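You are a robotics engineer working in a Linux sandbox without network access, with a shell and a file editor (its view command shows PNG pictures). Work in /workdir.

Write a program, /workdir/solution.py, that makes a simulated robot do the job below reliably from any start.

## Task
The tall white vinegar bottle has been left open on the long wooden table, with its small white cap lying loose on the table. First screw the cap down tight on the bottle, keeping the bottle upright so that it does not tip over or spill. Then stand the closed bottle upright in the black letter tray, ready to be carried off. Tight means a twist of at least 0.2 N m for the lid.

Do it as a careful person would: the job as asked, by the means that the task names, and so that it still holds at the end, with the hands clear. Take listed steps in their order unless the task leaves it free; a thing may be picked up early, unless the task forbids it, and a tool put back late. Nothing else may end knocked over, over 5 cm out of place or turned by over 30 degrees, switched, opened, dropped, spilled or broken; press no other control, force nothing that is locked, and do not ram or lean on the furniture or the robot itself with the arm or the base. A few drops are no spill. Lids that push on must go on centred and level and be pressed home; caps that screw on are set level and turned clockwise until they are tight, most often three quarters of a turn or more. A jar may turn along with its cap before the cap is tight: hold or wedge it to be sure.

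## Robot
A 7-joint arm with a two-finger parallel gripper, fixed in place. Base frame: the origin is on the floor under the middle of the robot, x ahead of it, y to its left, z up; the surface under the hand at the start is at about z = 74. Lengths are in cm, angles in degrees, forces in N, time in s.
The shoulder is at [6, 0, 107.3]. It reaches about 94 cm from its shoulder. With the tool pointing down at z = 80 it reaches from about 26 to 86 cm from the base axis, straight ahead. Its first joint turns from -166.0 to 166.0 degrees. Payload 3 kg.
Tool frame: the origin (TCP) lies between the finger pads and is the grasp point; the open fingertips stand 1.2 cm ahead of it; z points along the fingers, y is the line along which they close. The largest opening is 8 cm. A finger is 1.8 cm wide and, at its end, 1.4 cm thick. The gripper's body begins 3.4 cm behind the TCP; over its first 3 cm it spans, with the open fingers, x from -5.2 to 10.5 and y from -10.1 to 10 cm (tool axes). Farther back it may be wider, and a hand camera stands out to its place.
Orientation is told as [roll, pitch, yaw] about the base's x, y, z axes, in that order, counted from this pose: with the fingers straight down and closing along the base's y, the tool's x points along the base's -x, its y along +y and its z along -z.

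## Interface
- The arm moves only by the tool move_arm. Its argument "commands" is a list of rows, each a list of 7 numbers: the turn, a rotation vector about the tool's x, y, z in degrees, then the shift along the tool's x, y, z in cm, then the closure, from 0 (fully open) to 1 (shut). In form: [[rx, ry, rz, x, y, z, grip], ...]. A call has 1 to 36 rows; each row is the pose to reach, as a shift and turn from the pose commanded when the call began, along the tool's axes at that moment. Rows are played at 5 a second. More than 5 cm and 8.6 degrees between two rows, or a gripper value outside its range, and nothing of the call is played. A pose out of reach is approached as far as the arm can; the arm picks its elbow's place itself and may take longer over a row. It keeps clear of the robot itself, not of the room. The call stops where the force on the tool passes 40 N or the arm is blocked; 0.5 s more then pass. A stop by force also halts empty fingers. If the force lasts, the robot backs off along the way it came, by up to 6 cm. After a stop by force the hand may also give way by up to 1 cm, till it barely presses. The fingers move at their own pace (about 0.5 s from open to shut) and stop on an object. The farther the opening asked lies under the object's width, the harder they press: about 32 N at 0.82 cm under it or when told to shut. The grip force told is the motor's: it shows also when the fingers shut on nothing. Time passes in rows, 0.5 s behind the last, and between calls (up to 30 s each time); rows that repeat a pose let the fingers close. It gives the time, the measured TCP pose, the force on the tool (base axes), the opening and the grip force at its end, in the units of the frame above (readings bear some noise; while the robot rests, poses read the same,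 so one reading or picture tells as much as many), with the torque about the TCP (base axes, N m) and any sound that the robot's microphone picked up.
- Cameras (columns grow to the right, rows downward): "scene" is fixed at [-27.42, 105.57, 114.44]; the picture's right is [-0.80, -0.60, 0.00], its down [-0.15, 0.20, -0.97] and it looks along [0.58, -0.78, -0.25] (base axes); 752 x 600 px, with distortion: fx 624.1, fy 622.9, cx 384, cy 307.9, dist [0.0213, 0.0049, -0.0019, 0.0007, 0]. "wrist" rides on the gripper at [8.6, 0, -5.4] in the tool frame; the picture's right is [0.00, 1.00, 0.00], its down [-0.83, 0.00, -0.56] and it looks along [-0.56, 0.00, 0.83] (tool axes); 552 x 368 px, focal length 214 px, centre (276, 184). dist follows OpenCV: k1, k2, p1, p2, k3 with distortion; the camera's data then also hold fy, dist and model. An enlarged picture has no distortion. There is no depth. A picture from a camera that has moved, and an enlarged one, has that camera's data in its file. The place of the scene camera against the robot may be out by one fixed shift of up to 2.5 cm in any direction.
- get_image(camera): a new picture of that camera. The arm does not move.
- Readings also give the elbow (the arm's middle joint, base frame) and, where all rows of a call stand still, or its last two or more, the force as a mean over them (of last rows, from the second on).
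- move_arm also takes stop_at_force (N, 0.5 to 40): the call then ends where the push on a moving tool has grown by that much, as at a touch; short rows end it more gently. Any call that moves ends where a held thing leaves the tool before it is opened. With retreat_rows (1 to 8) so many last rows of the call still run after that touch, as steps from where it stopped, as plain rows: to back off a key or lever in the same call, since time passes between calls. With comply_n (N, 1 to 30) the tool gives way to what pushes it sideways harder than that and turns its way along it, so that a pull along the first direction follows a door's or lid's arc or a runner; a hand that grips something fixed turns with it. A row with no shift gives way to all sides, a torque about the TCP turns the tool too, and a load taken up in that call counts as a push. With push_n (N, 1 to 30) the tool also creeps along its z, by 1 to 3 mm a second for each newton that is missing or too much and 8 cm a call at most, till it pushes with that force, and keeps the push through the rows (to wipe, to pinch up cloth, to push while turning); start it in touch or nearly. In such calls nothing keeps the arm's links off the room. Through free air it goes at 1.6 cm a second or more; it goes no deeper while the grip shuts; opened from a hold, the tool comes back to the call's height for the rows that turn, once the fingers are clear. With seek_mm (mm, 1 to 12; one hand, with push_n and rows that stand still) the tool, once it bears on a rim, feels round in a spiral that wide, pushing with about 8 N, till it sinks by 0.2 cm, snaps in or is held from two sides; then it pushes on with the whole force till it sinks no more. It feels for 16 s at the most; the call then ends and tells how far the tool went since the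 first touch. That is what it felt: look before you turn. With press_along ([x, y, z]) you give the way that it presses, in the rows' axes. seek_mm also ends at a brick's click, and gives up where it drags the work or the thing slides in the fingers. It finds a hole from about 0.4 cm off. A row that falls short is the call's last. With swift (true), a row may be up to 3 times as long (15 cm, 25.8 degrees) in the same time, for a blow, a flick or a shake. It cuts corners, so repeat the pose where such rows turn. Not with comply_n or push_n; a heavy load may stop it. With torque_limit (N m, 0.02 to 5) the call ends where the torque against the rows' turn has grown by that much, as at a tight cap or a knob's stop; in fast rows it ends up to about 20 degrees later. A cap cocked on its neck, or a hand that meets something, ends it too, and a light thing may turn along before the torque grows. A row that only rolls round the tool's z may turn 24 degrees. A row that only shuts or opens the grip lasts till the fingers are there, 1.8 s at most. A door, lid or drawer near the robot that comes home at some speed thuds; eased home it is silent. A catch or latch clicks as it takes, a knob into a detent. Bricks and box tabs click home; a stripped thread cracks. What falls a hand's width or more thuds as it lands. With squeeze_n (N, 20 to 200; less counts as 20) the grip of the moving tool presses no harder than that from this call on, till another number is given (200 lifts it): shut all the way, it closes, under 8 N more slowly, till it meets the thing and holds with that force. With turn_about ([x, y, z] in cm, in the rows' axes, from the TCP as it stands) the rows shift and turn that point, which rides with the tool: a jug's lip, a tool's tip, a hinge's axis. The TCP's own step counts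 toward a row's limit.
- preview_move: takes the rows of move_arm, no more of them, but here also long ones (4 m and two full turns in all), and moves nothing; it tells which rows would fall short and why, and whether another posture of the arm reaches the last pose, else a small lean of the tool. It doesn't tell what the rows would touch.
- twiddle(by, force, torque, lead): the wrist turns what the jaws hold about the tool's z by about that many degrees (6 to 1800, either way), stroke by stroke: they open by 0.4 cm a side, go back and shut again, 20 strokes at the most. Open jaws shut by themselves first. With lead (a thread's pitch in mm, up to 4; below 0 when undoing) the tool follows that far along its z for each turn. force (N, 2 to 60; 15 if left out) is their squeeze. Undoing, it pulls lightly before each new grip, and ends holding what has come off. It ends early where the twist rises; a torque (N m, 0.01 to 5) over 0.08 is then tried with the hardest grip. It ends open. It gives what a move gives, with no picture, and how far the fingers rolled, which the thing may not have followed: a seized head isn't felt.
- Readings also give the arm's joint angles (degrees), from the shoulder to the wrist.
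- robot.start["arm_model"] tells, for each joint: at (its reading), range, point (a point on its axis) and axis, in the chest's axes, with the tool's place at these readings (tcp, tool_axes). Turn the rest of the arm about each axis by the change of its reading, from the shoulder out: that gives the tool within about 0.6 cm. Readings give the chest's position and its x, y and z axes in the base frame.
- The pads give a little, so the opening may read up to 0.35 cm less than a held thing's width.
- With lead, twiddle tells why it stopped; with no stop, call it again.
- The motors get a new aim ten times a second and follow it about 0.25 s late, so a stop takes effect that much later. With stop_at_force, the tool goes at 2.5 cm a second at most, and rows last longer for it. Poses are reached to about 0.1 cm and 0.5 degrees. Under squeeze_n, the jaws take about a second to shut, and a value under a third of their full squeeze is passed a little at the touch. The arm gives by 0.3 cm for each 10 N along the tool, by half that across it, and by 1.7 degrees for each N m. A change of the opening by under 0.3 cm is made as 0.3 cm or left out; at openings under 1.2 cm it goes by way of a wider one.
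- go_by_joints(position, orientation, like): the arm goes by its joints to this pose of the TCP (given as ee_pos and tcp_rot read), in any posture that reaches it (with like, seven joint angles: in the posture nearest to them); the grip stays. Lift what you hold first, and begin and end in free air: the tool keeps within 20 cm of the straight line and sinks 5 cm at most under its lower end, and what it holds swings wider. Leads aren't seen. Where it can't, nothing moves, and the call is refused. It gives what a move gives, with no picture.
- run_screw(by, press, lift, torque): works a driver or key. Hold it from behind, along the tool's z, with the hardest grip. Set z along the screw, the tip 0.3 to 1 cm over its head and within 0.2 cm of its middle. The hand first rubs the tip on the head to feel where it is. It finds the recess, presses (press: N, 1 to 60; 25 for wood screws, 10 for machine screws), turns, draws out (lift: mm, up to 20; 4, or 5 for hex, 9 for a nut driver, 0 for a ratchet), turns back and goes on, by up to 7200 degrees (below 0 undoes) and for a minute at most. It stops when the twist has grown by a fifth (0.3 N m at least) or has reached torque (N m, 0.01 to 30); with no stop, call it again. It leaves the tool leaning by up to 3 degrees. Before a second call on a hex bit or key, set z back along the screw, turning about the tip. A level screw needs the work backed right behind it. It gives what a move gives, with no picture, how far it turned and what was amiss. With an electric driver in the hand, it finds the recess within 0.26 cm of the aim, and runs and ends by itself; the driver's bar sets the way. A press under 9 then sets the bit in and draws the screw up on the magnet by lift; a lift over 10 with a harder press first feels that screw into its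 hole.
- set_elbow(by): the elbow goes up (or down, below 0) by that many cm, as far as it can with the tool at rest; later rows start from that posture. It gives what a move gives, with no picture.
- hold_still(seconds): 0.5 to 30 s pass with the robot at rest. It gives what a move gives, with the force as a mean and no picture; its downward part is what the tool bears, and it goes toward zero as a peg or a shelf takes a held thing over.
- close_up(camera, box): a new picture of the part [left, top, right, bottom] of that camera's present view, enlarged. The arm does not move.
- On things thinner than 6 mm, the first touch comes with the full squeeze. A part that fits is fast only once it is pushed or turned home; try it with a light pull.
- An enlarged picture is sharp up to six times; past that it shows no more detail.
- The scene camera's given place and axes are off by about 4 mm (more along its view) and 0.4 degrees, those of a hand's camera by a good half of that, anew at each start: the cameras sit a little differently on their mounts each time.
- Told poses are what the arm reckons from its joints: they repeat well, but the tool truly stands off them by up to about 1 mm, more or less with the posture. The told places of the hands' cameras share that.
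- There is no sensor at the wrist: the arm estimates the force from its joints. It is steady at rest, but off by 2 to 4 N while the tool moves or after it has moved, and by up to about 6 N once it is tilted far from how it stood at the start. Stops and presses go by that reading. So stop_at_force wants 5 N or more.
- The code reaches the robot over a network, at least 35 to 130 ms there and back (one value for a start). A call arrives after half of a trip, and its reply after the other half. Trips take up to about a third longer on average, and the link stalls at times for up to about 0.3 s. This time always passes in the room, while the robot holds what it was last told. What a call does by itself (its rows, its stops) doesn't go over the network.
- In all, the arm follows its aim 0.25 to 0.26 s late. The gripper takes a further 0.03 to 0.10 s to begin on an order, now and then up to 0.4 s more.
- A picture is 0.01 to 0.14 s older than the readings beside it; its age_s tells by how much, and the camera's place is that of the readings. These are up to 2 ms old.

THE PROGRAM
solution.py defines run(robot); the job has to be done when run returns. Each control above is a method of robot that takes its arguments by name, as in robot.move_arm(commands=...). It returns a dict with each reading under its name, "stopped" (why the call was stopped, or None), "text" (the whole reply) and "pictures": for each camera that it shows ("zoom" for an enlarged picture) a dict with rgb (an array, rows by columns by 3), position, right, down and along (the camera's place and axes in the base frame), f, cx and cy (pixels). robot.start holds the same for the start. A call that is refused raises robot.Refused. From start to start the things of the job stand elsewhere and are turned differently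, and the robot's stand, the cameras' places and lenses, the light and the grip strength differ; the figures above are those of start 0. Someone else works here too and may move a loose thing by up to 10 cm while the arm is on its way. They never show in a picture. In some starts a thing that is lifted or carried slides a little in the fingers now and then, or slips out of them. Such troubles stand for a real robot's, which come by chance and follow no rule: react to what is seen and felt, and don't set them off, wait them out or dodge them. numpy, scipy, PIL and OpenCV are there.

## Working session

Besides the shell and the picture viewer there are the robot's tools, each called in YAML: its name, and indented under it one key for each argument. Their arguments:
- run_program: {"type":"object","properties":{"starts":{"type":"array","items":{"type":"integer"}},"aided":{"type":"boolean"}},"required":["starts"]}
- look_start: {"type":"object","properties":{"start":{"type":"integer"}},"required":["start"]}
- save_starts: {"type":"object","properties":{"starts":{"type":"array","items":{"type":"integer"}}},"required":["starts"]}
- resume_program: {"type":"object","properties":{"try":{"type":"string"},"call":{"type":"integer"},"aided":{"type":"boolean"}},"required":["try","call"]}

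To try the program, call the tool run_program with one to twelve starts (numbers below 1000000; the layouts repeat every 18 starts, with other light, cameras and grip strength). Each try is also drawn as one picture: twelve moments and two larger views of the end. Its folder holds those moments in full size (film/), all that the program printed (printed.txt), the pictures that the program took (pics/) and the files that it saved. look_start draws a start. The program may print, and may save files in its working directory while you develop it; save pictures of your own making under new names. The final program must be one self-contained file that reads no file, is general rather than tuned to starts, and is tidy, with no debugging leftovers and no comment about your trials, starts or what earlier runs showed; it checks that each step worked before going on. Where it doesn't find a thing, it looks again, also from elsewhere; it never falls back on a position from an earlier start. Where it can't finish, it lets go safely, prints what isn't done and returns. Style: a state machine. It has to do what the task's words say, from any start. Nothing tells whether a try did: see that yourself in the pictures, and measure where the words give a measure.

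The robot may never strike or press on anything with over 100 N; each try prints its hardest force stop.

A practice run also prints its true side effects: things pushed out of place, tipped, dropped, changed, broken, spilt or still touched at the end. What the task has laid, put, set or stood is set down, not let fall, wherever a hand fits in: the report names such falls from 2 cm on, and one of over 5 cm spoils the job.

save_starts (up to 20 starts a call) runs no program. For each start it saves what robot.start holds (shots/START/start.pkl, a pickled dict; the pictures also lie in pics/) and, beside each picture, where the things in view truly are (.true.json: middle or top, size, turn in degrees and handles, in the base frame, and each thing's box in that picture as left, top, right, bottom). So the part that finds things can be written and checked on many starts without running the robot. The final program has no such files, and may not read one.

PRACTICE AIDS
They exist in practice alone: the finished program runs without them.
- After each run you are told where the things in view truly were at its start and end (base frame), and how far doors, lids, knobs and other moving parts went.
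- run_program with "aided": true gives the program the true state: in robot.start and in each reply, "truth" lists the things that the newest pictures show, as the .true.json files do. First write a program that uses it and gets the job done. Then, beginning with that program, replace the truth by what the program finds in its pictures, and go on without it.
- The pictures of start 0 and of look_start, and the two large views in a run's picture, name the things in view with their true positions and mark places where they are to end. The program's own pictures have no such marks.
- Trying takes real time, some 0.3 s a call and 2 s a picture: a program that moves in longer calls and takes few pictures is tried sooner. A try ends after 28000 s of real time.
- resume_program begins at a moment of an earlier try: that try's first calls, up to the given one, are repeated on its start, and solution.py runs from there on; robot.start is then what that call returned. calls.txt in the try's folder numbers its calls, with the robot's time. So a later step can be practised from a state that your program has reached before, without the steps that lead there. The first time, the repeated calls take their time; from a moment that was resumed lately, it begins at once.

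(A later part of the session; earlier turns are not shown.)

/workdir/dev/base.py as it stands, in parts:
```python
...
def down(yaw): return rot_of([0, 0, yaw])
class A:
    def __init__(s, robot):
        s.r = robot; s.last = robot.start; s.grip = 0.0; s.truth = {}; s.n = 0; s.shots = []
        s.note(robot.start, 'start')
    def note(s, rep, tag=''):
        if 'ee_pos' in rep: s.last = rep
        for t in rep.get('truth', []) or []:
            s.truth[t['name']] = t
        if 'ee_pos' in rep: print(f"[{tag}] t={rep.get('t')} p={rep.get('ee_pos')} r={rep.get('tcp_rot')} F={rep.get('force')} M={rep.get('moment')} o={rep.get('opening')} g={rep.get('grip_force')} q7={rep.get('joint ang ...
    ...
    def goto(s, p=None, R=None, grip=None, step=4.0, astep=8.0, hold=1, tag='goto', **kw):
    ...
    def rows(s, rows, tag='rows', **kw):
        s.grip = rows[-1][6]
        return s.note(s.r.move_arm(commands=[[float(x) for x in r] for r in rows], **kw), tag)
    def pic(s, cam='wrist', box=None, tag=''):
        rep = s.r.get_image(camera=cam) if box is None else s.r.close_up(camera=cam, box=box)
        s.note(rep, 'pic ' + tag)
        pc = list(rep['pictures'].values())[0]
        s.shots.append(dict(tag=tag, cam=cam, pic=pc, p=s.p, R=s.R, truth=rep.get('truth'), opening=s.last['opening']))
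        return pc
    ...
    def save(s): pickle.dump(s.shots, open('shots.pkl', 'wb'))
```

```bash
cd /workdir; grep -h "RES grip" runs/007_start*/printed.txt | tr '\n' ' '; python3 - <<'EOF'
s=open('dev/base.py').read()
s=s.replace("class A:","LOG = open('log.txt', 'w')\ndef print(*a):\n    LOG.write(' '.join(str(x) for x in a) + '\\n'); LOG.flush()\nclass A:",1)
s+='''
    def rel(s):
        s.pic('wrist'); b = s.truth['white vinegar bottle']; l = s.truth['lid']
        return f"yaw {b['yaw']} rel {(l['yaw'] - b['yaw'] + 180) % 360 - 180} {b['centre']} {l['centre']} {b['tilt']} {l['tilt']}"
'''
open('dev/base.py','w').write(s)
EOF
cat > dev/e7.py <<'EOF'
def run(robot):
    a = A(robot)
    b = np.array(a.truth['white vinegar bottle']['centre'])
    a.goto([b[0], b[1], 110], down(30)); print('RES', a.rel())
    a.goto([b[0], b[1], 102], down(30), grip=0.2)
    a.goto([b[0], b[1], 98.9], down(30), step=1)
    a.rows([[0, 0, 0, 0, 0, 0, 1]] * 3, squeeze_n=200)
    a.goto([b[0], b[1], 99.7], down(30), step=0.4); print('RES', a.rel())
    a.goto([27, 36, 99.7], down(30), step=1.2); print('RES', a.rel())
    a.goto([27, 36, 98.5], down(30), step=0.2, stop_at_force=8); print('RES', a.rel())
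    a.rows([[0, 0, 0, 0, 0, 0, 0.2]] * 3)
    a.goto([27, 36, 106], down(30)); print('RES', a.rel())
    lid = np.array(a.truth['lid']['centre'])
    a.goto([lid[0], lid[1], 106], down(0))
    a.goto([lid[0], lid[1], 79], down(0)); print('RES', a.rel())
    a.goto([lid[0], lid[1], 75.5], down(0), step=1)
    a.goto([lid[0], lid[1], 75.5], down(0), step=1)
    a.rows([[0, 0, 0, 0, 0, 0, 1]] * 3)
    a.goto([lid[0], lid[1], 105], down(0))
    b = np.array(a.truth['white vinegar bottle']['centre'])
    a.goto([b[0], b[1], 104], down(100))
    a.goto([b[0], b[1], 101.5], down(200)); print('RES', a.rel())
    b = np.array(a.truth['white vinegar bottle']['centre']); l = np.array(a.truth['lid']['centre'])
    a.goto(a.p + [*(b - l)[:2], -0.3], down(200)); print('RES', a.rel())
    a.rows([[0, 0, 0, 0, 0, 0.2 * k, 1] for k in range(1, 10)], stop_at_force=6); print('RES', a.rel())
    for i in range(4):
        a.rows([[0, 0, 6 * k, 0, 0, 0, 1] for k in range(1, 11)], push_n=8); print('RES', a.last['ee_pos'], a.last['moment'], a.rel())
    a.rows([[0, 0, 0, 0, 0, 0, 1]] * 6, push_n=1, tag='unload')
    a.rows([[0, 0, 0, 0, 0, 0, 0.3]] * 3)
    p = a.p
    a.goto(p + [0, 0, 3], down(60)); a.goto(p + [0, 0, 3], down(180)); print('RES', a.rel())
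    a.save()
EOF
cat dev/base.py dev/e7.py > solution.py
```

```text
RES grip 25.4 0.0 RES grip 18.4 0.0 RES grip 29.4 0.0 RES grip 23.9 0.0 RES grip 33.7 0.0 RES grip 25.7 0.0 RES grip 30.6 0.0 RES grip 27.3 0.0 RES grip 33.5 0.0 RES grip 33.3 0.0 RES grip 20.0 0.0 RES grip 32.3 0.0 
```

run_program:
  starts: [10]
  aided: true

```text
start 10: the program ran to its end; ended at 60 s after 41 calls; force stops 0; side effects: none; picture: runs/008_start10/film.png
truly, at the start (base frame, cm): white vinegar bottle middle [43.3, 19.6, 86.6], turned 166.0 degrees; outgoing tray middle [25.4, 75.6, 77.0], turned -45.0 degrees
truly, at the end (base frame, cm): white vinegar bottle middle [27.0, 36.2, 86.6], turned 164.0 degrees; outgoing tray middle [25.4, 75.6, 77.0], turned -45.0 degrees; lid middle [27.0, 36.2, 98.9], turned -85.0 degrees; letter middle [40.2, 55.8, 74.1], turned -48.0 degrees
```

```bash
cd /workdir; d=$(ls -d runs/* | tail -1); echo $d; grep -v "mean force" $d/log.txt | sed "s/ stop=None pics=\[\]//" | cut -c1-150; tail -2 $d/calls.txt
```

```text
runs/008_start10
[start] t=0.0 p=[43.62, 7.14, 123.15] r=[0.0, 0.0, 0.0] F=[0.0, 0.0, 0.0] M=[0.0, 0.0, 0.0] o=8.0 g=0.1 q7=9.0 stop=None pics=['scene', 'wrist']
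[goto] t=1.8 p=[43.33, 19.6, 110.03] r=[0.0, 0.1, 29.9] F=[2.0, 0.4, -0.7] M=[0.03, 0.47, -0.07] o=8.0 g=0.0 q7=-5.8
RES yaw 166.0 rel 149.0 [43.3, 19.6, 86.6] [50.2, 24.7, 74.8] 0 0
[goto] t=3.3 p=[43.3, 19.56, 101.95] r=[0.1, 0.0, 29.8] F=[0.6, 0.6, 1.3] M=[-0.01, 0.31, 0.02] o=6.4 g=0.1 q7=-5.4
[goto] t=4.9 p=[43.3, 19.62, 98.93] r=[0.0, -0.1, 30.3] F=[0.4, 0.5, 0.0] M=[0.06, 0.34, 0.0] o=6.4 g=0.1 q7=-5.6
[rows] t=6.3 p=[43.29, 19.62, 98.99] r=[0.1, -0.1, 30.4] F=[-0.3, 0.4, 2.8] M=[0.01, 0.34, 0.05] o=2.94 g=23.8 q7=-5.7
[goto] t=7.5 p=[43.32, 19.53, 99.39] r=[-0.3, 0.0, 29.9] F=[0.1, 0.3, -8.2] M=[0.08, 0.23, -0.08] o=2.9 g=22.5 q7=-5.0
RES yaw 165.0 rel 150.0 [43.4, 19.5, 87.0] [50.2, 24.7, 74.8] 0 0
[goto] t=12.4 p=[26.99, 36.05, 99.94] r=[0.1, 0.3, 29.9] F=[1.7, 0.3, -9.5] M=[0.11, 0.17, -0.01] o=2.9 g=22.7 q7=20.3
RES yaw 165.0 rel 150.0 [27.0, 36.1, 87.5] [50.2, 24.7, 74.8] 0 0
[goto] t=14.6 p=[27.0, 36.06, 99.06] r=[-0.1, 0.0, 29.9] F=[1.1, 0.5, -6.5] M=[-0.02, 0.21, 0.17] o=2.9 g=22.5 q7=20.8 stop=stopped in row 8: the forc
     > stopped in row 8: the force on the tool changed by as much as was asked; the commanded pose now lies on the row's line, as far along as the too
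RES yaw 165.0 rel 150.0 [27.0, 36.1, 86.7] [50.2, 24.7, 74.8] 0 0
[rows] t=16.1 p=[26.99, 36.06, 99.06] r=[-0.1, 0.0, 29.9] F=[0.9, 0.5, -0.5] M=[-0.04, 0.16, 0.14] o=6.38 g=0.0 q7=20.8
[goto] t=17.3 p=[26.93, 35.9, 106.0] r=[0.0, -0.3, 30.0] F=[1.1, 0.6, -1.5] M=[0.01, 0.19, 0.09] o=6.38 g=0.2 q7=19.5
RES yaw 165.0 rel 150.0 [27.0, 36.1, 86.6] [50.2, 24.7, 74.8] 0 0
[goto] t=19.6 p=[50.31, 24.8, 105.89] r=[0.0, 0.2, 0.1] F=[1.6, 0.3, 0.1] M=[-0.08, 0.45, -0.12] o=6.38 g=0.0 q7=27.5
[goto] t=21.8 p=[50.25, 24.79, 79.04] r=[-0.1, -0.2, 0.2] F=[2.0, 1.8, 0.0] M=[-0.15, 0.09, -0.1] o=6.38 g=0.0 q7=38.3
RES yaw 165.0 rel 150.0 [27.0, 36.1, 86.6] [50.2, 24.7, 74.8] 0 0
[goto] t=23.4 p=[50.17, 24.69, 75.48] r=[0.0, 0.3, -0.3] F=[1.3, 0.4, 0.4] M=[0.08, 0.28, -0.07] o=6.38 g=0.0 q7=39.5
[goto] t=24.4 p=[50.17, 24.68, 75.49] r=[-0.1, -0.2, 0.2] F=[1.0, 0.7, 0.9] M=[0.0, 0.15, -0.08] o=6.38 g=0.2 q7=39.7
[rows] t=25.8 p=[50.22, 24.69, 75.61] r=[0.3, -0.3, 0.3] F=[0.7, -0.4, 0.7] M=[0.08, 0.2, 0.05] o=3.49 g=23.6 q7=39.3
[goto] t=28.2 p=[50.24, 24.72, 104.97] r=[0.1, 0.0, 0.2] F=[1.7, 0.7, -0.4] M=[-0.09, 0.44, -0.04] o=3.49 g=24.3 q7=27.5
[goto] t=31.6 p=[27.07, 36.25, 103.97] r=[0.4, 0.2, 99.6] F=[1.9, 0.1, -0.1] M=[0.35, 0.27, -0.09] o=3.49 g=24.3 q7=-46.9
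[goto] t=35.0 p=[26.99, 36.14, 101.47] r=[0.2, 0.4, -160.1] F=[1.6, 1.0, -0.2] M=[-0.09, 0.26, 0.02] o=3.49 g=23.9 q7=-141.7
RES yaw 165.0 rel -10.0 [27.0, 36.1, 86.6] [26.9, 36.1, 100.8] 0 1
[goto] t=36.1 p=[27.09, 36.1, 101.18] r=[-0.1, 0.0, -159.7] F=[1.3, 1.2, 0.7] M=[-0.04, 0.16, -0.04] o=3.49 g=24.0 q7=-142.7
RES yaw 165.0 rel -10.0 [27.0, 36.1, 86.6] [27.0, 36.1, 100.5] 0 0
[rows] t=38.7 p=[27.08, 36.15, 99.84] r=[0.1, -0.1, -159.6] F=[1.9, 1.9, 0.7] M=[-0.1, 0.14, 0.03] o=3.49 g=23.8 q7=-142.5 stop=stopped in row 9: the 
     > stopped in row 9: the force on the tool changed by as much as was asked; the commanded pose now lies on the row's line, as far along as the too
RES yaw 165.0 rel -10.0 [27.0, 36.1, 86.7] [27.0, 36.1, 99.1] 0 0
[rows] t=41.4 p=[27.11, 36.18, 99.78] r=[0.1, 0.0, 140.2] F=[-0.5, -0.7, 9.0] M=[-0.12, 0.42, 0.12] o=3.49 g=24.3 q7=-84.7
RES [27.11, 36.18, 99.78] [-0.12, 0.42, 0.12] yaw 165.0 rel -70.0 [27.0, 36.2, 86.7] [27.0, 36.2, 99.1] 0 0
[rows] t=44.0 p=[27.06, 36.17, 99.71] r=[0.1, 0.0, 80.3] F=[1.2, -0.9, 6.3] M=[-0.04, 0.37, 0.19] o=3.49 g=24.0 q7=-27.5
RES [27.06, 36.17, 99.71] [-0.04, 0.37, 0.19] yaw 165.0 rel -130.0 [27.0, 36.2, 86.7] [27.1, 36.2, 99.0] 0 0
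[rows] t=46.7 p=[27.01, 36.12, 99.65] r=[0.2, -0.2, 20.1] F=[-1.2, -0.7, 7.7] M=[0.18, 0.4, -0.05] o=3.49 g=24.3 q7=29.5
RES [27.01, 36.12, 99.65] [0.18, 0.4, -0.05] yaw 165.0 rel 170.0 [27.0, 36.2, 86.7] [27.1, 36.2, 99.0] 0 0
[rows] t=49.4 p=[27.06, 36.21, 99.56] r=[0.1, 0.0, -39.9] F=[-0.7, 0.2, 6.0] M=[-0.07, 0.33, 0.08] o=3.49 g=24.4 q7=85.9
RES [27.06, 36.21, 99.56] [-0.07, 0.33, 0.08] yaw 164.0 rel 111.0 [27.1, 36.2, 86.7] [27.1, 36.2, 98.9] 0 0
[unload] t=51.3 p=[27.01, 36.13, 99.6] r=[0.2, 0.1, -40.0] F=[1.4, 0.8, -0.8] M=[0.09, 0.25, 0.04] o=3.49 g=24.0 q7=85.8
[rows] t=52.7 p=[27.08, 36.12, 99.48] r=[0.2, 0.1, -40.0] F=[1.4, -0.2, -0.6] M=[0.21, 0.35, 0.03] o=5.59 g=0.1 q7=85.8
[goto] t=56.1 p=[27.09, 36.13, 102.47] r=[0.0, 0.2, 60.3] F=[2.2, 0.3, -0.7] M=[0.11, 0.41, 0.01] o=5.59 g=0.1 q7=-8.5
[goto] t=59.9 p=[27.07, 36.16, 102.53] r=[0.0, 0.0, 179.9] F=[3.1, 0.6, -0.2] M=[-0.13, 0.48, -0.02] o=5.59 g=0.2 q7=-122.2
RES yaw 164.0 rel 111.0 [27.0, 36.2, 86.6] [27.0, 36.2, 98.9] 0 0
40 59.9 s move_arm
41 60.0 s get_image
```

```bash
cd /workdir && ls -la . dev runs && cat dev/base.py && cat dev/e7.py
```

```text
.:
total 36
drwxr-xr-x  7 agent agent 4096 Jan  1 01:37 .
drwxr-xr-x 22 root  root  4096 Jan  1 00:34 ..
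drwxr-xr-x  2 agent agent 4096 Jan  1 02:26 dev
drwxr-xr-x  2 agent agent 4096 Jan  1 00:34 pics
drwxr-xr-x 20 agent agent 4096 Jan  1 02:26 runs
drwxr-xr-x 20 agent agent 4096 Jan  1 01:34 shots
-rw-r--r--  1 agent agent 4941 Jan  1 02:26 solution.py
drwxr-xr-x  3 agent agent 4096 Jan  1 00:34 start0

dev:
total 44
drwxr-xr-x 2 agent agent 4096 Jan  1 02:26 .
drwxr-xr-x 7 agent agent 4096 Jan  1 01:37 ..
-rw-r--r-- 1 agent agent 3133 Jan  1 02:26 base.py
-rw-r--r-- 1 agent agent 1453 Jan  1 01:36 e1.py
-rw-r--r-- 1 agent agent  514 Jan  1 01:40 e2.py
-rw-r--r-- 1 agent agent 1380 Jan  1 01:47 e3.py
-rw-r--r-- 1 agent agent 1754 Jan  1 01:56 e4.py
-rw-r--r-- 1 agent agent 1670 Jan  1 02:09 e5.py
-rw-r--r-- 1 agent agent 1964 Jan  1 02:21 e6.py
-rw-r--r-- 1 agent agent 1808 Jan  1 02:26 e7.py
-rw-r--r-- 1 agent agent  622 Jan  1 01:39 sheet.py

runs:
total 80
drwxr-xr-x 20 agent agent 4096 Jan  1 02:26 .
drwxr-xr-x  7 agent agent 4096 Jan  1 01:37 ..
drwxr-xr-x  4 agent agent 4096 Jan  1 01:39 002_start0
drwxr-xr-x  4 agent agent 4096 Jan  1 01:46 003_start0
drwxr-xr-x  4 agent agent 4096 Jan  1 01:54 004_start0
drwxr-xr-x  4 agent agent 4096 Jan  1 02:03 005_start0
drwxr-xr-x  4 agent agent 4096 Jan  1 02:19 006_start0
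drwxr-xr-x  4 agent agent 4096 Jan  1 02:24 007_start1
drwxr-xr-x  4 agent agent 4096 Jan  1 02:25 007_start10
drwxr-xr-x  4 agent agent 4096 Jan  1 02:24 007_start11
drwxr-xr-x  4 agent agent 4096 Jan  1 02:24 007_start12
drwxr-xr-x  4 agent agent 4096 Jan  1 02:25 007_start2
drwxr-xr-x  4 agent agent 4096 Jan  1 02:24 007_start3
drwxr-xr-x  4 agent agent 4096 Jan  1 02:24 007_start4
drwxr-xr-x  4 agent agent 4096 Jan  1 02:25 007_start5
drwxr-xr-x  4 agent agent 4096 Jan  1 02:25 007_start6
drwxr-xr-x  4 agent agent 4096 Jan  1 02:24 007_start7
drwxr-xr-x  4 agent agent 4096 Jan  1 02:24 007_start8
drwxr-xr-x  4 agent agent 4096 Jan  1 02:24 007_start9
drwxr-xr-x  4 agent agent 4096 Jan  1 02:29 008_start10
import numpy as np, pickle, cv2
from scipy.spatial.transform import Rotation as Rot
R0 = np.diag([-1.0, 1.0, -1.0])
def rot_of(rpy): return Rot.from_euler('xyz', rpy, degrees=True).as_matrix() @ R0
def down(yaw): return rot_of([0, 0, yaw])
LOG = open('log.txt', 'w')
def print(*a):
    LOG.write(' '.join(str(x) for x in a) + '\n'); LOG.flush()
class A:
    def __init__(s, robot):
        s.r = robot; s.last = robot.start; s.grip = 0.0; s.truth = {}; s.n = 0; s.shots = []
        s.note(robot.start, 'start')
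    def note(s, rep, tag=''):
        if 'ee_pos' in rep: s.last = rep
        for t in rep.get('truth', []) or []:
            s.truth[t['name']] = t
        if 'ee_pos' in rep: print(f"[{tag}] t={rep.get('t')} p={rep.get('ee_pos')} r={rep.get('tcp_rot')} F={rep.get('force')} M={rep.get('moment')} o={rep.get('opening')} g={rep.get('grip_force')} q7={rep.get('joint angles',[0]*7)[6]} stop={rep.get('stopped')} pics={list(rep.get('pictures',{}))}")
        known = ('t:', 'ee_pos', 'tcp_rot', 'force:', 'moment:', 'opening', 'grip_force', 'joint angles', 'elbow', 'chest')
        for l in rep.get('text', '').split('\n'):
            if l and not l.startswith(known + ('joints allow', 'taken')) and 'times; it has' not in l: print('     >', l[:300])
        return rep
    @property
    def p(s): return np.array(s.last['ee_pos'])
    @property
    def R(s): return rot_of(s.last['tcp_rot'])
    def goto(s, p=None, R=None, grip=None, step=4.0, astep=8.0, hold=1, tag='goto', **kw):
        p = s.p if p is None else np.array(p, float); R = s.R if R is None else R
        if grip is not None: s.grip = grip
        while True:
            d = s.R.T @ (p - s.p); rv = Rot.from_matrix(s.R.T @ R).as_rotvec(degrees=True)
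            n = max(1, int(np.ceil(max(np.linalg.norm(d) / step, np.linalg.norm(rv) / astep))))
            m = min(n, 36 - hold)
            rows = [[*(rv * k / n), *(d * k / n), s.grip] for k in range(1, m + 1)]
            rows += [rows[-1]] * hold
            rep = s.note(s.r.move_arm(commands=[[float(x) for x in r] for r in rows], **kw), tag)
            if m == n or rep['stopped']: return rep
    def rows(s, rows, tag='rows', **kw):
        s.grip = rows[-1][6]
        return s.note(s.r.move_arm(commands=[[float(x) for x in r] for r in rows], **kw), tag)
    def pic(s, cam='wrist', box=None, tag=''):
        rep = s.r.get_image(camera=cam) if box is None else s.r.close_up(camera=cam, box=box)
        s.note(rep, 'pic ' + tag)
        pc = list(rep['pictures'].values())[0]
        s.shots.append(dict(tag=tag, cam=cam, pic=pc, p=s.p, R=s.R, truth=rep.get('truth'), opening=s.last['opening']))
        return pc
    def show(s):
        for k in ('white vinegar bottle', 'lid'):
            if k in s.truth: print('   TRUTH', {a: b for a, b in s.truth[k].items() if a not in ('box', 'size')})
    def save(s): pickle.dump(s.shots, open('shots.pkl', 'wb'))

    def rel(s):
        s.pic('wrist'); b = s.truth['white vinegar bottle']; l = s.truth['lid']
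        return f"yaw {b['yaw']} rel {(l['yaw'] - b['yaw'] + 180) % 360 - 180} {b['centre']} {l['centre']} {b['tilt']} {l['tilt']}"
def run(robot):
    a = A(robot)
    b = np.array(a.truth['white vinegar bottle']['centre'])
    a.goto([b[0], b[1], 110], down(30)); print('RES', a.rel())
    a.goto([b[0], b[1], 102], down(30), grip=0.2)
    a.goto([b[0], b[1], 98.9], down(30), step=1)
    a.rows([[0, 0, 0, 0, 0, 0, 1]] * 3, squeeze_n=200)
    a.goto([b[0], b[1], 99.7], down(30), step=0.4); print('RES', a.rel())
    a.goto([27, 36, 99.7], down(30), step=1.2); print('RES', a.rel())
    a.goto([27, 36, 98.5], down(30), step=0.2, stop_at_force=8); print('RES', a.rel())
    a.rows([[0, 0, 0, 0, 0, 0, 0.2]] * 3)
    a.goto([27, 36, 106], down(30)); print('RES', a.rel())
    lid = np.array(a.truth['lid']['centre'])
    a.goto([lid[0], lid[1], 106], down(0))
    a.goto([lid[0], lid[1], 79], down(0)); print('RES', a.rel())
    a.goto([lid[0], lid[1], 75.5], down(0), step=1)
    a.goto([lid[0], lid[1], 75.5], down(0), step=1)
    a.rows([[0, 0, 0, 0, 0, 0, 1]] * 3)
    a.goto([lid[0], lid[1], 105], down(0))
    b = np.array(a.truth['white vinegar bottle']['centre'])
    a.goto([b[0], b[1], 104], down(100))
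    a.goto([b[0], b[1], 101.5], down(200)); print('RES', a.rel())
    b = np.array(a.truth['white vinegar bottle']['centre']); l = np.array(a.truth['lid']['centre'])
    a.goto(a.p + [*(b - l)[:2], -0.3], down(200)); print('RES', a.rel())
    a.rows([[0, 0, 0, 0, 0, 0.2 * k, 1] for k in range(1, 10)], stop_at_force=6); print('RES', a.rel())
    for i in range(4):
        a.rows([[0, 0, 6 * k, 0, 0, 0, 1] for k in range(1, 11)], push_n=8); print('RES', a.last['ee_pos'], a.last['moment'], a.rel())
    a.rows([[0, 0, 0, 0, 0, 0, 1]] * 6, push_n=1, tag='unload')
    a.rows([[0, 0, 0, 0, 0, 0, 0.3]] * 3)
    p = a.p
    a.goto(p + [0, 0, 3], down(60)); a.goto(p + [0, 0, 3], down(180)); print('RES', a.rel())
    a.save()
```

```bash
cd /workdir && cat dev/e6.py | head -120; cat runs/008_start10/calls.txt | cut -c1-220; cat runs/008_start10/log.txt | cut -c1-250
```

```text
def lean(yaw, tilt): return down(yaw) @ Rot.from_euler('y', tilt, degrees=True).as_matrix()
def run(robot):
    a = A(robot)
    a.shots.append(dict(tag='scene', cam='scene', pic=robot.start['pictures']['scene'], p=a.p, R=a.R, truth=robot.start['truth'], opening=8))
    a.rows([[0, 0, 0, 0, 0, 0, 1]] * 4); print('RES grip', a.last['grip_force'], a.last['opening'])
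    a.rows([[0, 0, 0, 0, 0, 0, 0]] * 3)
    sh = np.array([6, 0.0])
    for bearing in (25, 65):
        u = np.array([np.cos(np.radians(bearing)), np.sin(np.radians(bearing))])
        a.goto([*(sh + 38 * u), 124], lean(bearing, 20))
        a.pic(tag=f'over{bearing}'); a.show()
    b = np.array(a.truth['white vinegar bottle']['centre'])
    bearing = np.degrees(np.arctan2(b[1], b[0] - 6))
    def zoom(P, half, tag):
        C = a.p + a.R @ [8.6, 0, -5.4]; ax = a.R @ np.array([[0, 1, 0], [-0.8267, 0, -0.5626], [-0.5626, 0, 0.8267]]).T
        c = ax.T @ (np.array(P) - C); u, v = 276 + 214.5 * c[0] / c[2], 184 + 214.5 * c[1] / c[2]; h = max(31, 214.5 * half / c[2])
        a.pic('wrist', [int(max(0, u - 1.5 * h)), int(max(0, v - h)), int(min(552, u + 1.5 * h)), int(min(368, v + h))], tag)
    a.goto([b[0], b[1], 112], down(bearing)); a.pic(tag='near'); a.show()
    b = np.array(a.truth['white vinegar bottle']['centre']); m = [b[0], b[1], 99.3]
    for dy, z, t in ((0, 110, 0), (0, 104.5, 0), (70, 104.5, 0), (150, 104.5, 0), (75, 106, -25)):
        a.goto([b[0], b[1], z], lean(bearing + dy, t)); zoom(m, 3.2, 'mouth')
        if dy == 70: a.pic('scene', tag='arm'); a.shots[-1]['q'] = a.last['joint angles']; a.shots[-1]['model'] = robot.start['arm_model']
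    a.goto([b[0], b[1], 115], down(bearing))
    t = np.array(a.truth['outgoing tray']['centre']); bearing = np.degrees(np.arctan2(t[1], t[0] - 6))
    u = np.array([np.cos(np.radians(bearing)), np.sin(np.radians(bearing))])
    a.goto([*(t[:2] - 15 * u), 115], lean(bearing, 10)); a.pic(tag='tray'); a.show()
    a.save()
1 1.8 s move_arm
2 1.9 s get_image
3 3.3 s move_arm
4 4.9 s move_arm
5 6.3 s move_arm
6 7.5 s move_arm
7 7.5 s get_image
8 12.4 s move_arm
9 12.4 s get_image
10 14.6 s move_arm
11 14.7 s get_image
12 16.1 s move_arm
13 17.3 s move_arm
14 17.4 s get_image
15 19.6 s move_arm
16 21.8 s move_arm
17 21.8 s get_image
18 23.4 s move_arm
19 24.4 s move_arm
20 25.8 s move_arm
21 28.2 s move_arm
22 31.6 s move_arm
23 35.0 s move_arm
24 35.1 s get_image
25 36.1 s move_arm
26 36.2 s get_image
27 38.7 s move_arm
28 38.8 s get_image
29 41.4 s move_arm
30 41.4 s get_image
31 44.0 s move_arm
32 44.1 s get_image
33 46.7 s move_arm
34 46.8 s get_image
35 49.4 s move_arm
36 49.5 s get_image
37 51.3 s move_arm
38 52.7 s move_arm
39 56.1 s move_arm
40 59.9 s move_arm
41 60.0 s get_image
[start] t=0.0 p=[43.62, 7.14, 123.15] r=[0.0, 0.0, 0.0] F=[0.0, 0.0, 0.0] M=[0.0, 0.0, 0.0] o=8.0 g=0.1 q7=9.0 stop=None pics=['scene', 'wrist']
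[goto] t=1.8 p=[43.33, 19.6, 110.03] r=[0.0, 0.1, 29.9] F=[2.0, 0.4, -0.7] M=[0.03, 0.47, -0.07] o=8.0 g=0.0 q7=-5.8 stop=None pics=[]
RES yaw 166.0 rel 149.0 [43.3, 19.6, 86.6] [50.2, 24.7, 74.8] 0 0
[goto] t=3.3 p=[43.3, 19.56, 101.95] r=[0.1, 0.0, 29.8] F=[0.6, 0.6, 1.3] M=[-0.01, 0.31, 0.02] o=6.4 g=0.1 q7=-5.4 stop=None pics=[]
[goto] t=4.9 p=[43.3, 19.62, 98.93] r=[0.0, -0.1, 30.3] F=[0.4, 0.5, 0.0] M=[0.06, 0.34, 0.0] o=6.4 g=0.1 q7=-5.6 stop=None pics=[]
[rows] t=6.3 p=[43.29, 19.62, 98.99] r=[0.1, -0.1, 30.4] F=[-0.3, 0.4, 2.8] M=[0.01, 0.34, 0.05] o=2.94 g=23.8 q7=-5.7 stop=None pics=[]
     > mean force: [-0.04, 0.51, 1.81]
[goto] t=7.5 p=[43.32, 19.53, 99.39] r=[-0.3, 0.0, 29.9] F=[0.1, 0.3, -8.2] M=[0.08, 0.23, -0.08] o=2.9 g=22.5 q7=-5.0 stop=None pics=[]
RES yaw 165.0 rel 150.0 [43.4, 19.5, 87.0] [50.2, 24.7, 74.8] 0 0
[goto] t=12.4 p=[26.99, 36.05, 99.94] r=[0.1, 0.3, 29.9] F=[1.7, 0.3, -9.5] M=[0.11, 0.17, -0.01] o=2.9 g=22.7 q7=20.3 stop=None pics=[]
RES yaw 165.0 rel 150.0 [27.0, 36.1, 87.5] [50.2, 24.7, 74.8] 0 0
[goto] t=14.6 p=[27.0, 36.06, 99.06] r=[-0.1, 0.0, 29.9] F=[1.1, 0.5, -6.5] M=[-0.02, 0.21, 0.17] o=2.9 g=22.5 q7=20.8 stop=stopped in row 8: the force on the tool changed by as much as was asked; the commanded pose now lies on the row's line, as far
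     > stopped in row 8: the force on the tool changed by as much as was asked; the commanded pose now lies on the row's line, as far along as the tool got
RES yaw 165.0 rel 150.0 [27.0, 36.1, 86.7] [50.2, 24.7, 74.8] 0 0
[rows] t=16.1 p=[26.99, 36.06, 99.06] r=[-0.1, 0.0, 29.9] F=[0.9, 0.5, -0.5] M=[-0.04, 0.16, 0.14] o=6.38 g=0.0 q7=20.8 stop=None pics=[]
     > mean force: [0.84, 0.55, -1.24]
[goto] t=17.3 p=[26.93, 35.9, 106.0] r=[0.0, -0.3, 30.0] F=[1.1, 0.6, -1.5] M=[0.01, 0.19, 0.09] o=6.38 g=0.2 q7=19.5 stop=None pics=[]
RES yaw 165.0 rel 150.0 [27.0, 36.1, 86.6] [50.2, 24.7, 74.8] 0 0
[goto] t=19.6 p=[50.31, 24.8, 105.89] r=[0.0, 0.2, 0.1] F=[1.6, 0.3, 0.1] M=[-0.08, 0.45, -0.12] o=6.38 g=0.0 q7=27.5 stop=None pics=[]
[goto] t=21.8 p=[50.25, 24.79, 79.04] r=[-0.1, -0.2, 0.2] F=[2.0, 1.8, 0.0] M=[-0.15, 0.09, -0.1] o=6.38 g=0.0 q7=38.3 stop=None pics=[]
RES yaw 165.0 rel 150.0 [27.0, 36.1, 86.6] [50.2, 24.7, 74.8] 0 0
[goto] t=23.4 p=[50.17, 24.69, 75.48] r=[0.0, 0.3, -0.3] F=[1.3, 0.4, 0.4] M=[0.08, 0.28, -0.07] o=6.38 g=0.0 q7=39.5 stop=None pics=[]
[goto] t=24.4 p=[50.17, 24.68, 75.49] r=[-0.1, -0.2, 0.2] F=[1.0, 0.7, 0.9] M=[0.0, 0.15, -0.08] o=6.38 g=0.2 q7=39.7 stop=None pics=[]
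[rows] t=25.8 p=[50.22, 24.69, 75.61] r=[0.3, -0.3, 0.3] F=[0.7, -0.4, 0.7] M=[0.08, 0.2, 0.05] o=3.49 g=23.6 q7=39.3 stop=None pics=[]
     > mean force: [1.03, 0.01, 0.73]
[goto] t=28.2 p=[50.24, 24.72, 104.97] r=[0.1, 0.0, 0.2] F=[1.7, 0.7, -0.4] M=[-0.09, 0.44, -0.04] o=3.49 g=24.3 q7=27.5 stop=None pics=[]
[goto] t=31.6 p=[27.07, 36.25, 103.97] r=[0.4, 0.2, 99.6] F=[1.9, 0.1, -0.1] M=[0.35, 0.27, -0.09] o=3.49 g=24.3 q7=-46.9 stop=None pics=[]
[goto] t=35.0 p=[26.99, 36.14, 101.47] r=[0.2, 0.4, -160.1] F=[1.6, 1.0, -0.2] M=[-0.09, 0.26, 0.02] o=3.49 g=23.9 q7=-141.7 stop=None pics=[]
RES yaw 165.0 rel -10.0 [27.0, 36.1, 86.6] [26.9, 36.1, 100.8] 0 1
[goto] t=36.1 p=[27.09, 36.1, 101.18] r=[-0.1, 0.0, -159.7] F=[1.3, 1.2, 0.7] M=[-0.04, 0.16, -0.04] o=3.49 g=24.0 q7=-142.7 stop=None pics=[]
RES yaw 165.0 rel -10.0 [27.0, 36.1, 86.6] [27.0, 36.1, 100.5] 0 0
[rows] t=38.7 p=[27.08, 36.15, 99.84] r=[0.1, -0.1, -159.6] F=[1.9, 1.9, 0.7] M=[-0.1, 0.14, 0.03] o=3.49 g=23.8 q7=-142.5 stop=stopped in row 9: the force on the tool changed by as much as was asked; the commanded pose now lies on the row's line, as
     > stopped in row 9: the force on the tool changed by as much as was asked; the commanded pose now lies on the row's line, as far along as the tool got
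RES yaw 165.0 rel -10.0 [27.0, 36.1, 86.7] [27.0, 36.1, 99.1] 0 0
[rows] t=41.4 p=[27.11, 36.18, 99.78] r=[0.1, 0.0, 140.2] F=[-0.5, -0.7, 9.0] M=[-0.12, 0.42, 0.12] o=3.49 g=24.3 q7=-84.7 stop=None pics=[]
RES [27.11, 36.18, 99.78] [-0.12, 0.42, 0.12] yaw 165.0 rel -70.0 [27.0, 36.2, 86.7] [27.0, 36.2, 99.1] 0 0
[rows] t=44.0 p=[27.06, 36.17, 99.71] r=[0.1, 0.0, 80.3] F=[1.2, -0.9, 6.3] M=[-0.04, 0.37, 0.19] o=3.49 g=24.0 q7=-27.5 stop=None pics=[]
RES [27.06, 36.17, 99.71] [-0.04, 0.37, 0.19] yaw 165.0 rel -130.0 [27.0, 36.2, 86.7] [27.1, 36.2, 99.0] 0 0
[rows] t=46.7 p=[27.01, 36.12, 99.65] r=[0.2, -0.2, 20.1] F=[-1.2, -0.7, 7.7] M=[0.18, 0.4, -0.05] o=3.49 g=24.3 q7=29.5 stop=None pics=[]
RES [27.01, 36.12, 99.65] [0.18, 0.4, -0.05] yaw 165.0 rel 170.0 [27.0, 36.2, 86.7] [27.1, 36.2, 99.0] 0 0
[rows] t=49.4 p=[27.06, 36.21, 99.56] r=[0.1, 0.0, -39.9] F=[-0.7, 0.2, 6.0] M=[-0.07, 0.33, 0.08] o=3.49 g=24.4 q7=85.9 stop=None pics=[]
RES [27.06, 36.21, 99.56] [-0.07, 0.33, 0.08] yaw 164.0 rel 111.0 [27.1, 36.2, 86.7] [27.1, 36.2, 98.9] 0 0
[unload] t=51.3 p=[27.01, 36.13, 99.6] r=[0.2, 0.1, -40.0] F=[1.4, 0.8, -0.8] M=[0.09, 0.25, 0.04] o=3.49 g=24.0 q7=85.8 stop=None pics=[]
     > mean force: [0.95, 0.77, 1.22]
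[rows] t=52.7 p=[27.08, 36.12, 99.48] r=[0.2, 0.1, -40.0] F=[1.4, -0.2, -0.6] M=[0.21, 0.35, 0.03] o=5.59 g=0.1 q7=85.8 stop=None pics=[]
     > mean force: [1.25, 0.02, -0.7]
[goto] t=56.1 p=[27.09, 36.13, 102.47] r=[0.0, 0.2, 60.3] F=[2.2, 0.3, -0.7] M=[0.11, 0.41, 0.01] o=5.59 g=0.1 q7=-8.5 stop=None pics=[]
[goto] t=59.9 p=[27.07, 36.16, 102.53] r=[0.0, 0.0, 179.9] F=[3.1, 0.6, -0.2] M=[-0.13, 0.48, -0.02] o=5.59 g=0.2 q7=-122.2 stop=None pics=[]
RES yaw 164.0 rel 111.0 [27.0, 36.2, 86.6] [27.0, 36.2, 98.9] 0 0
```

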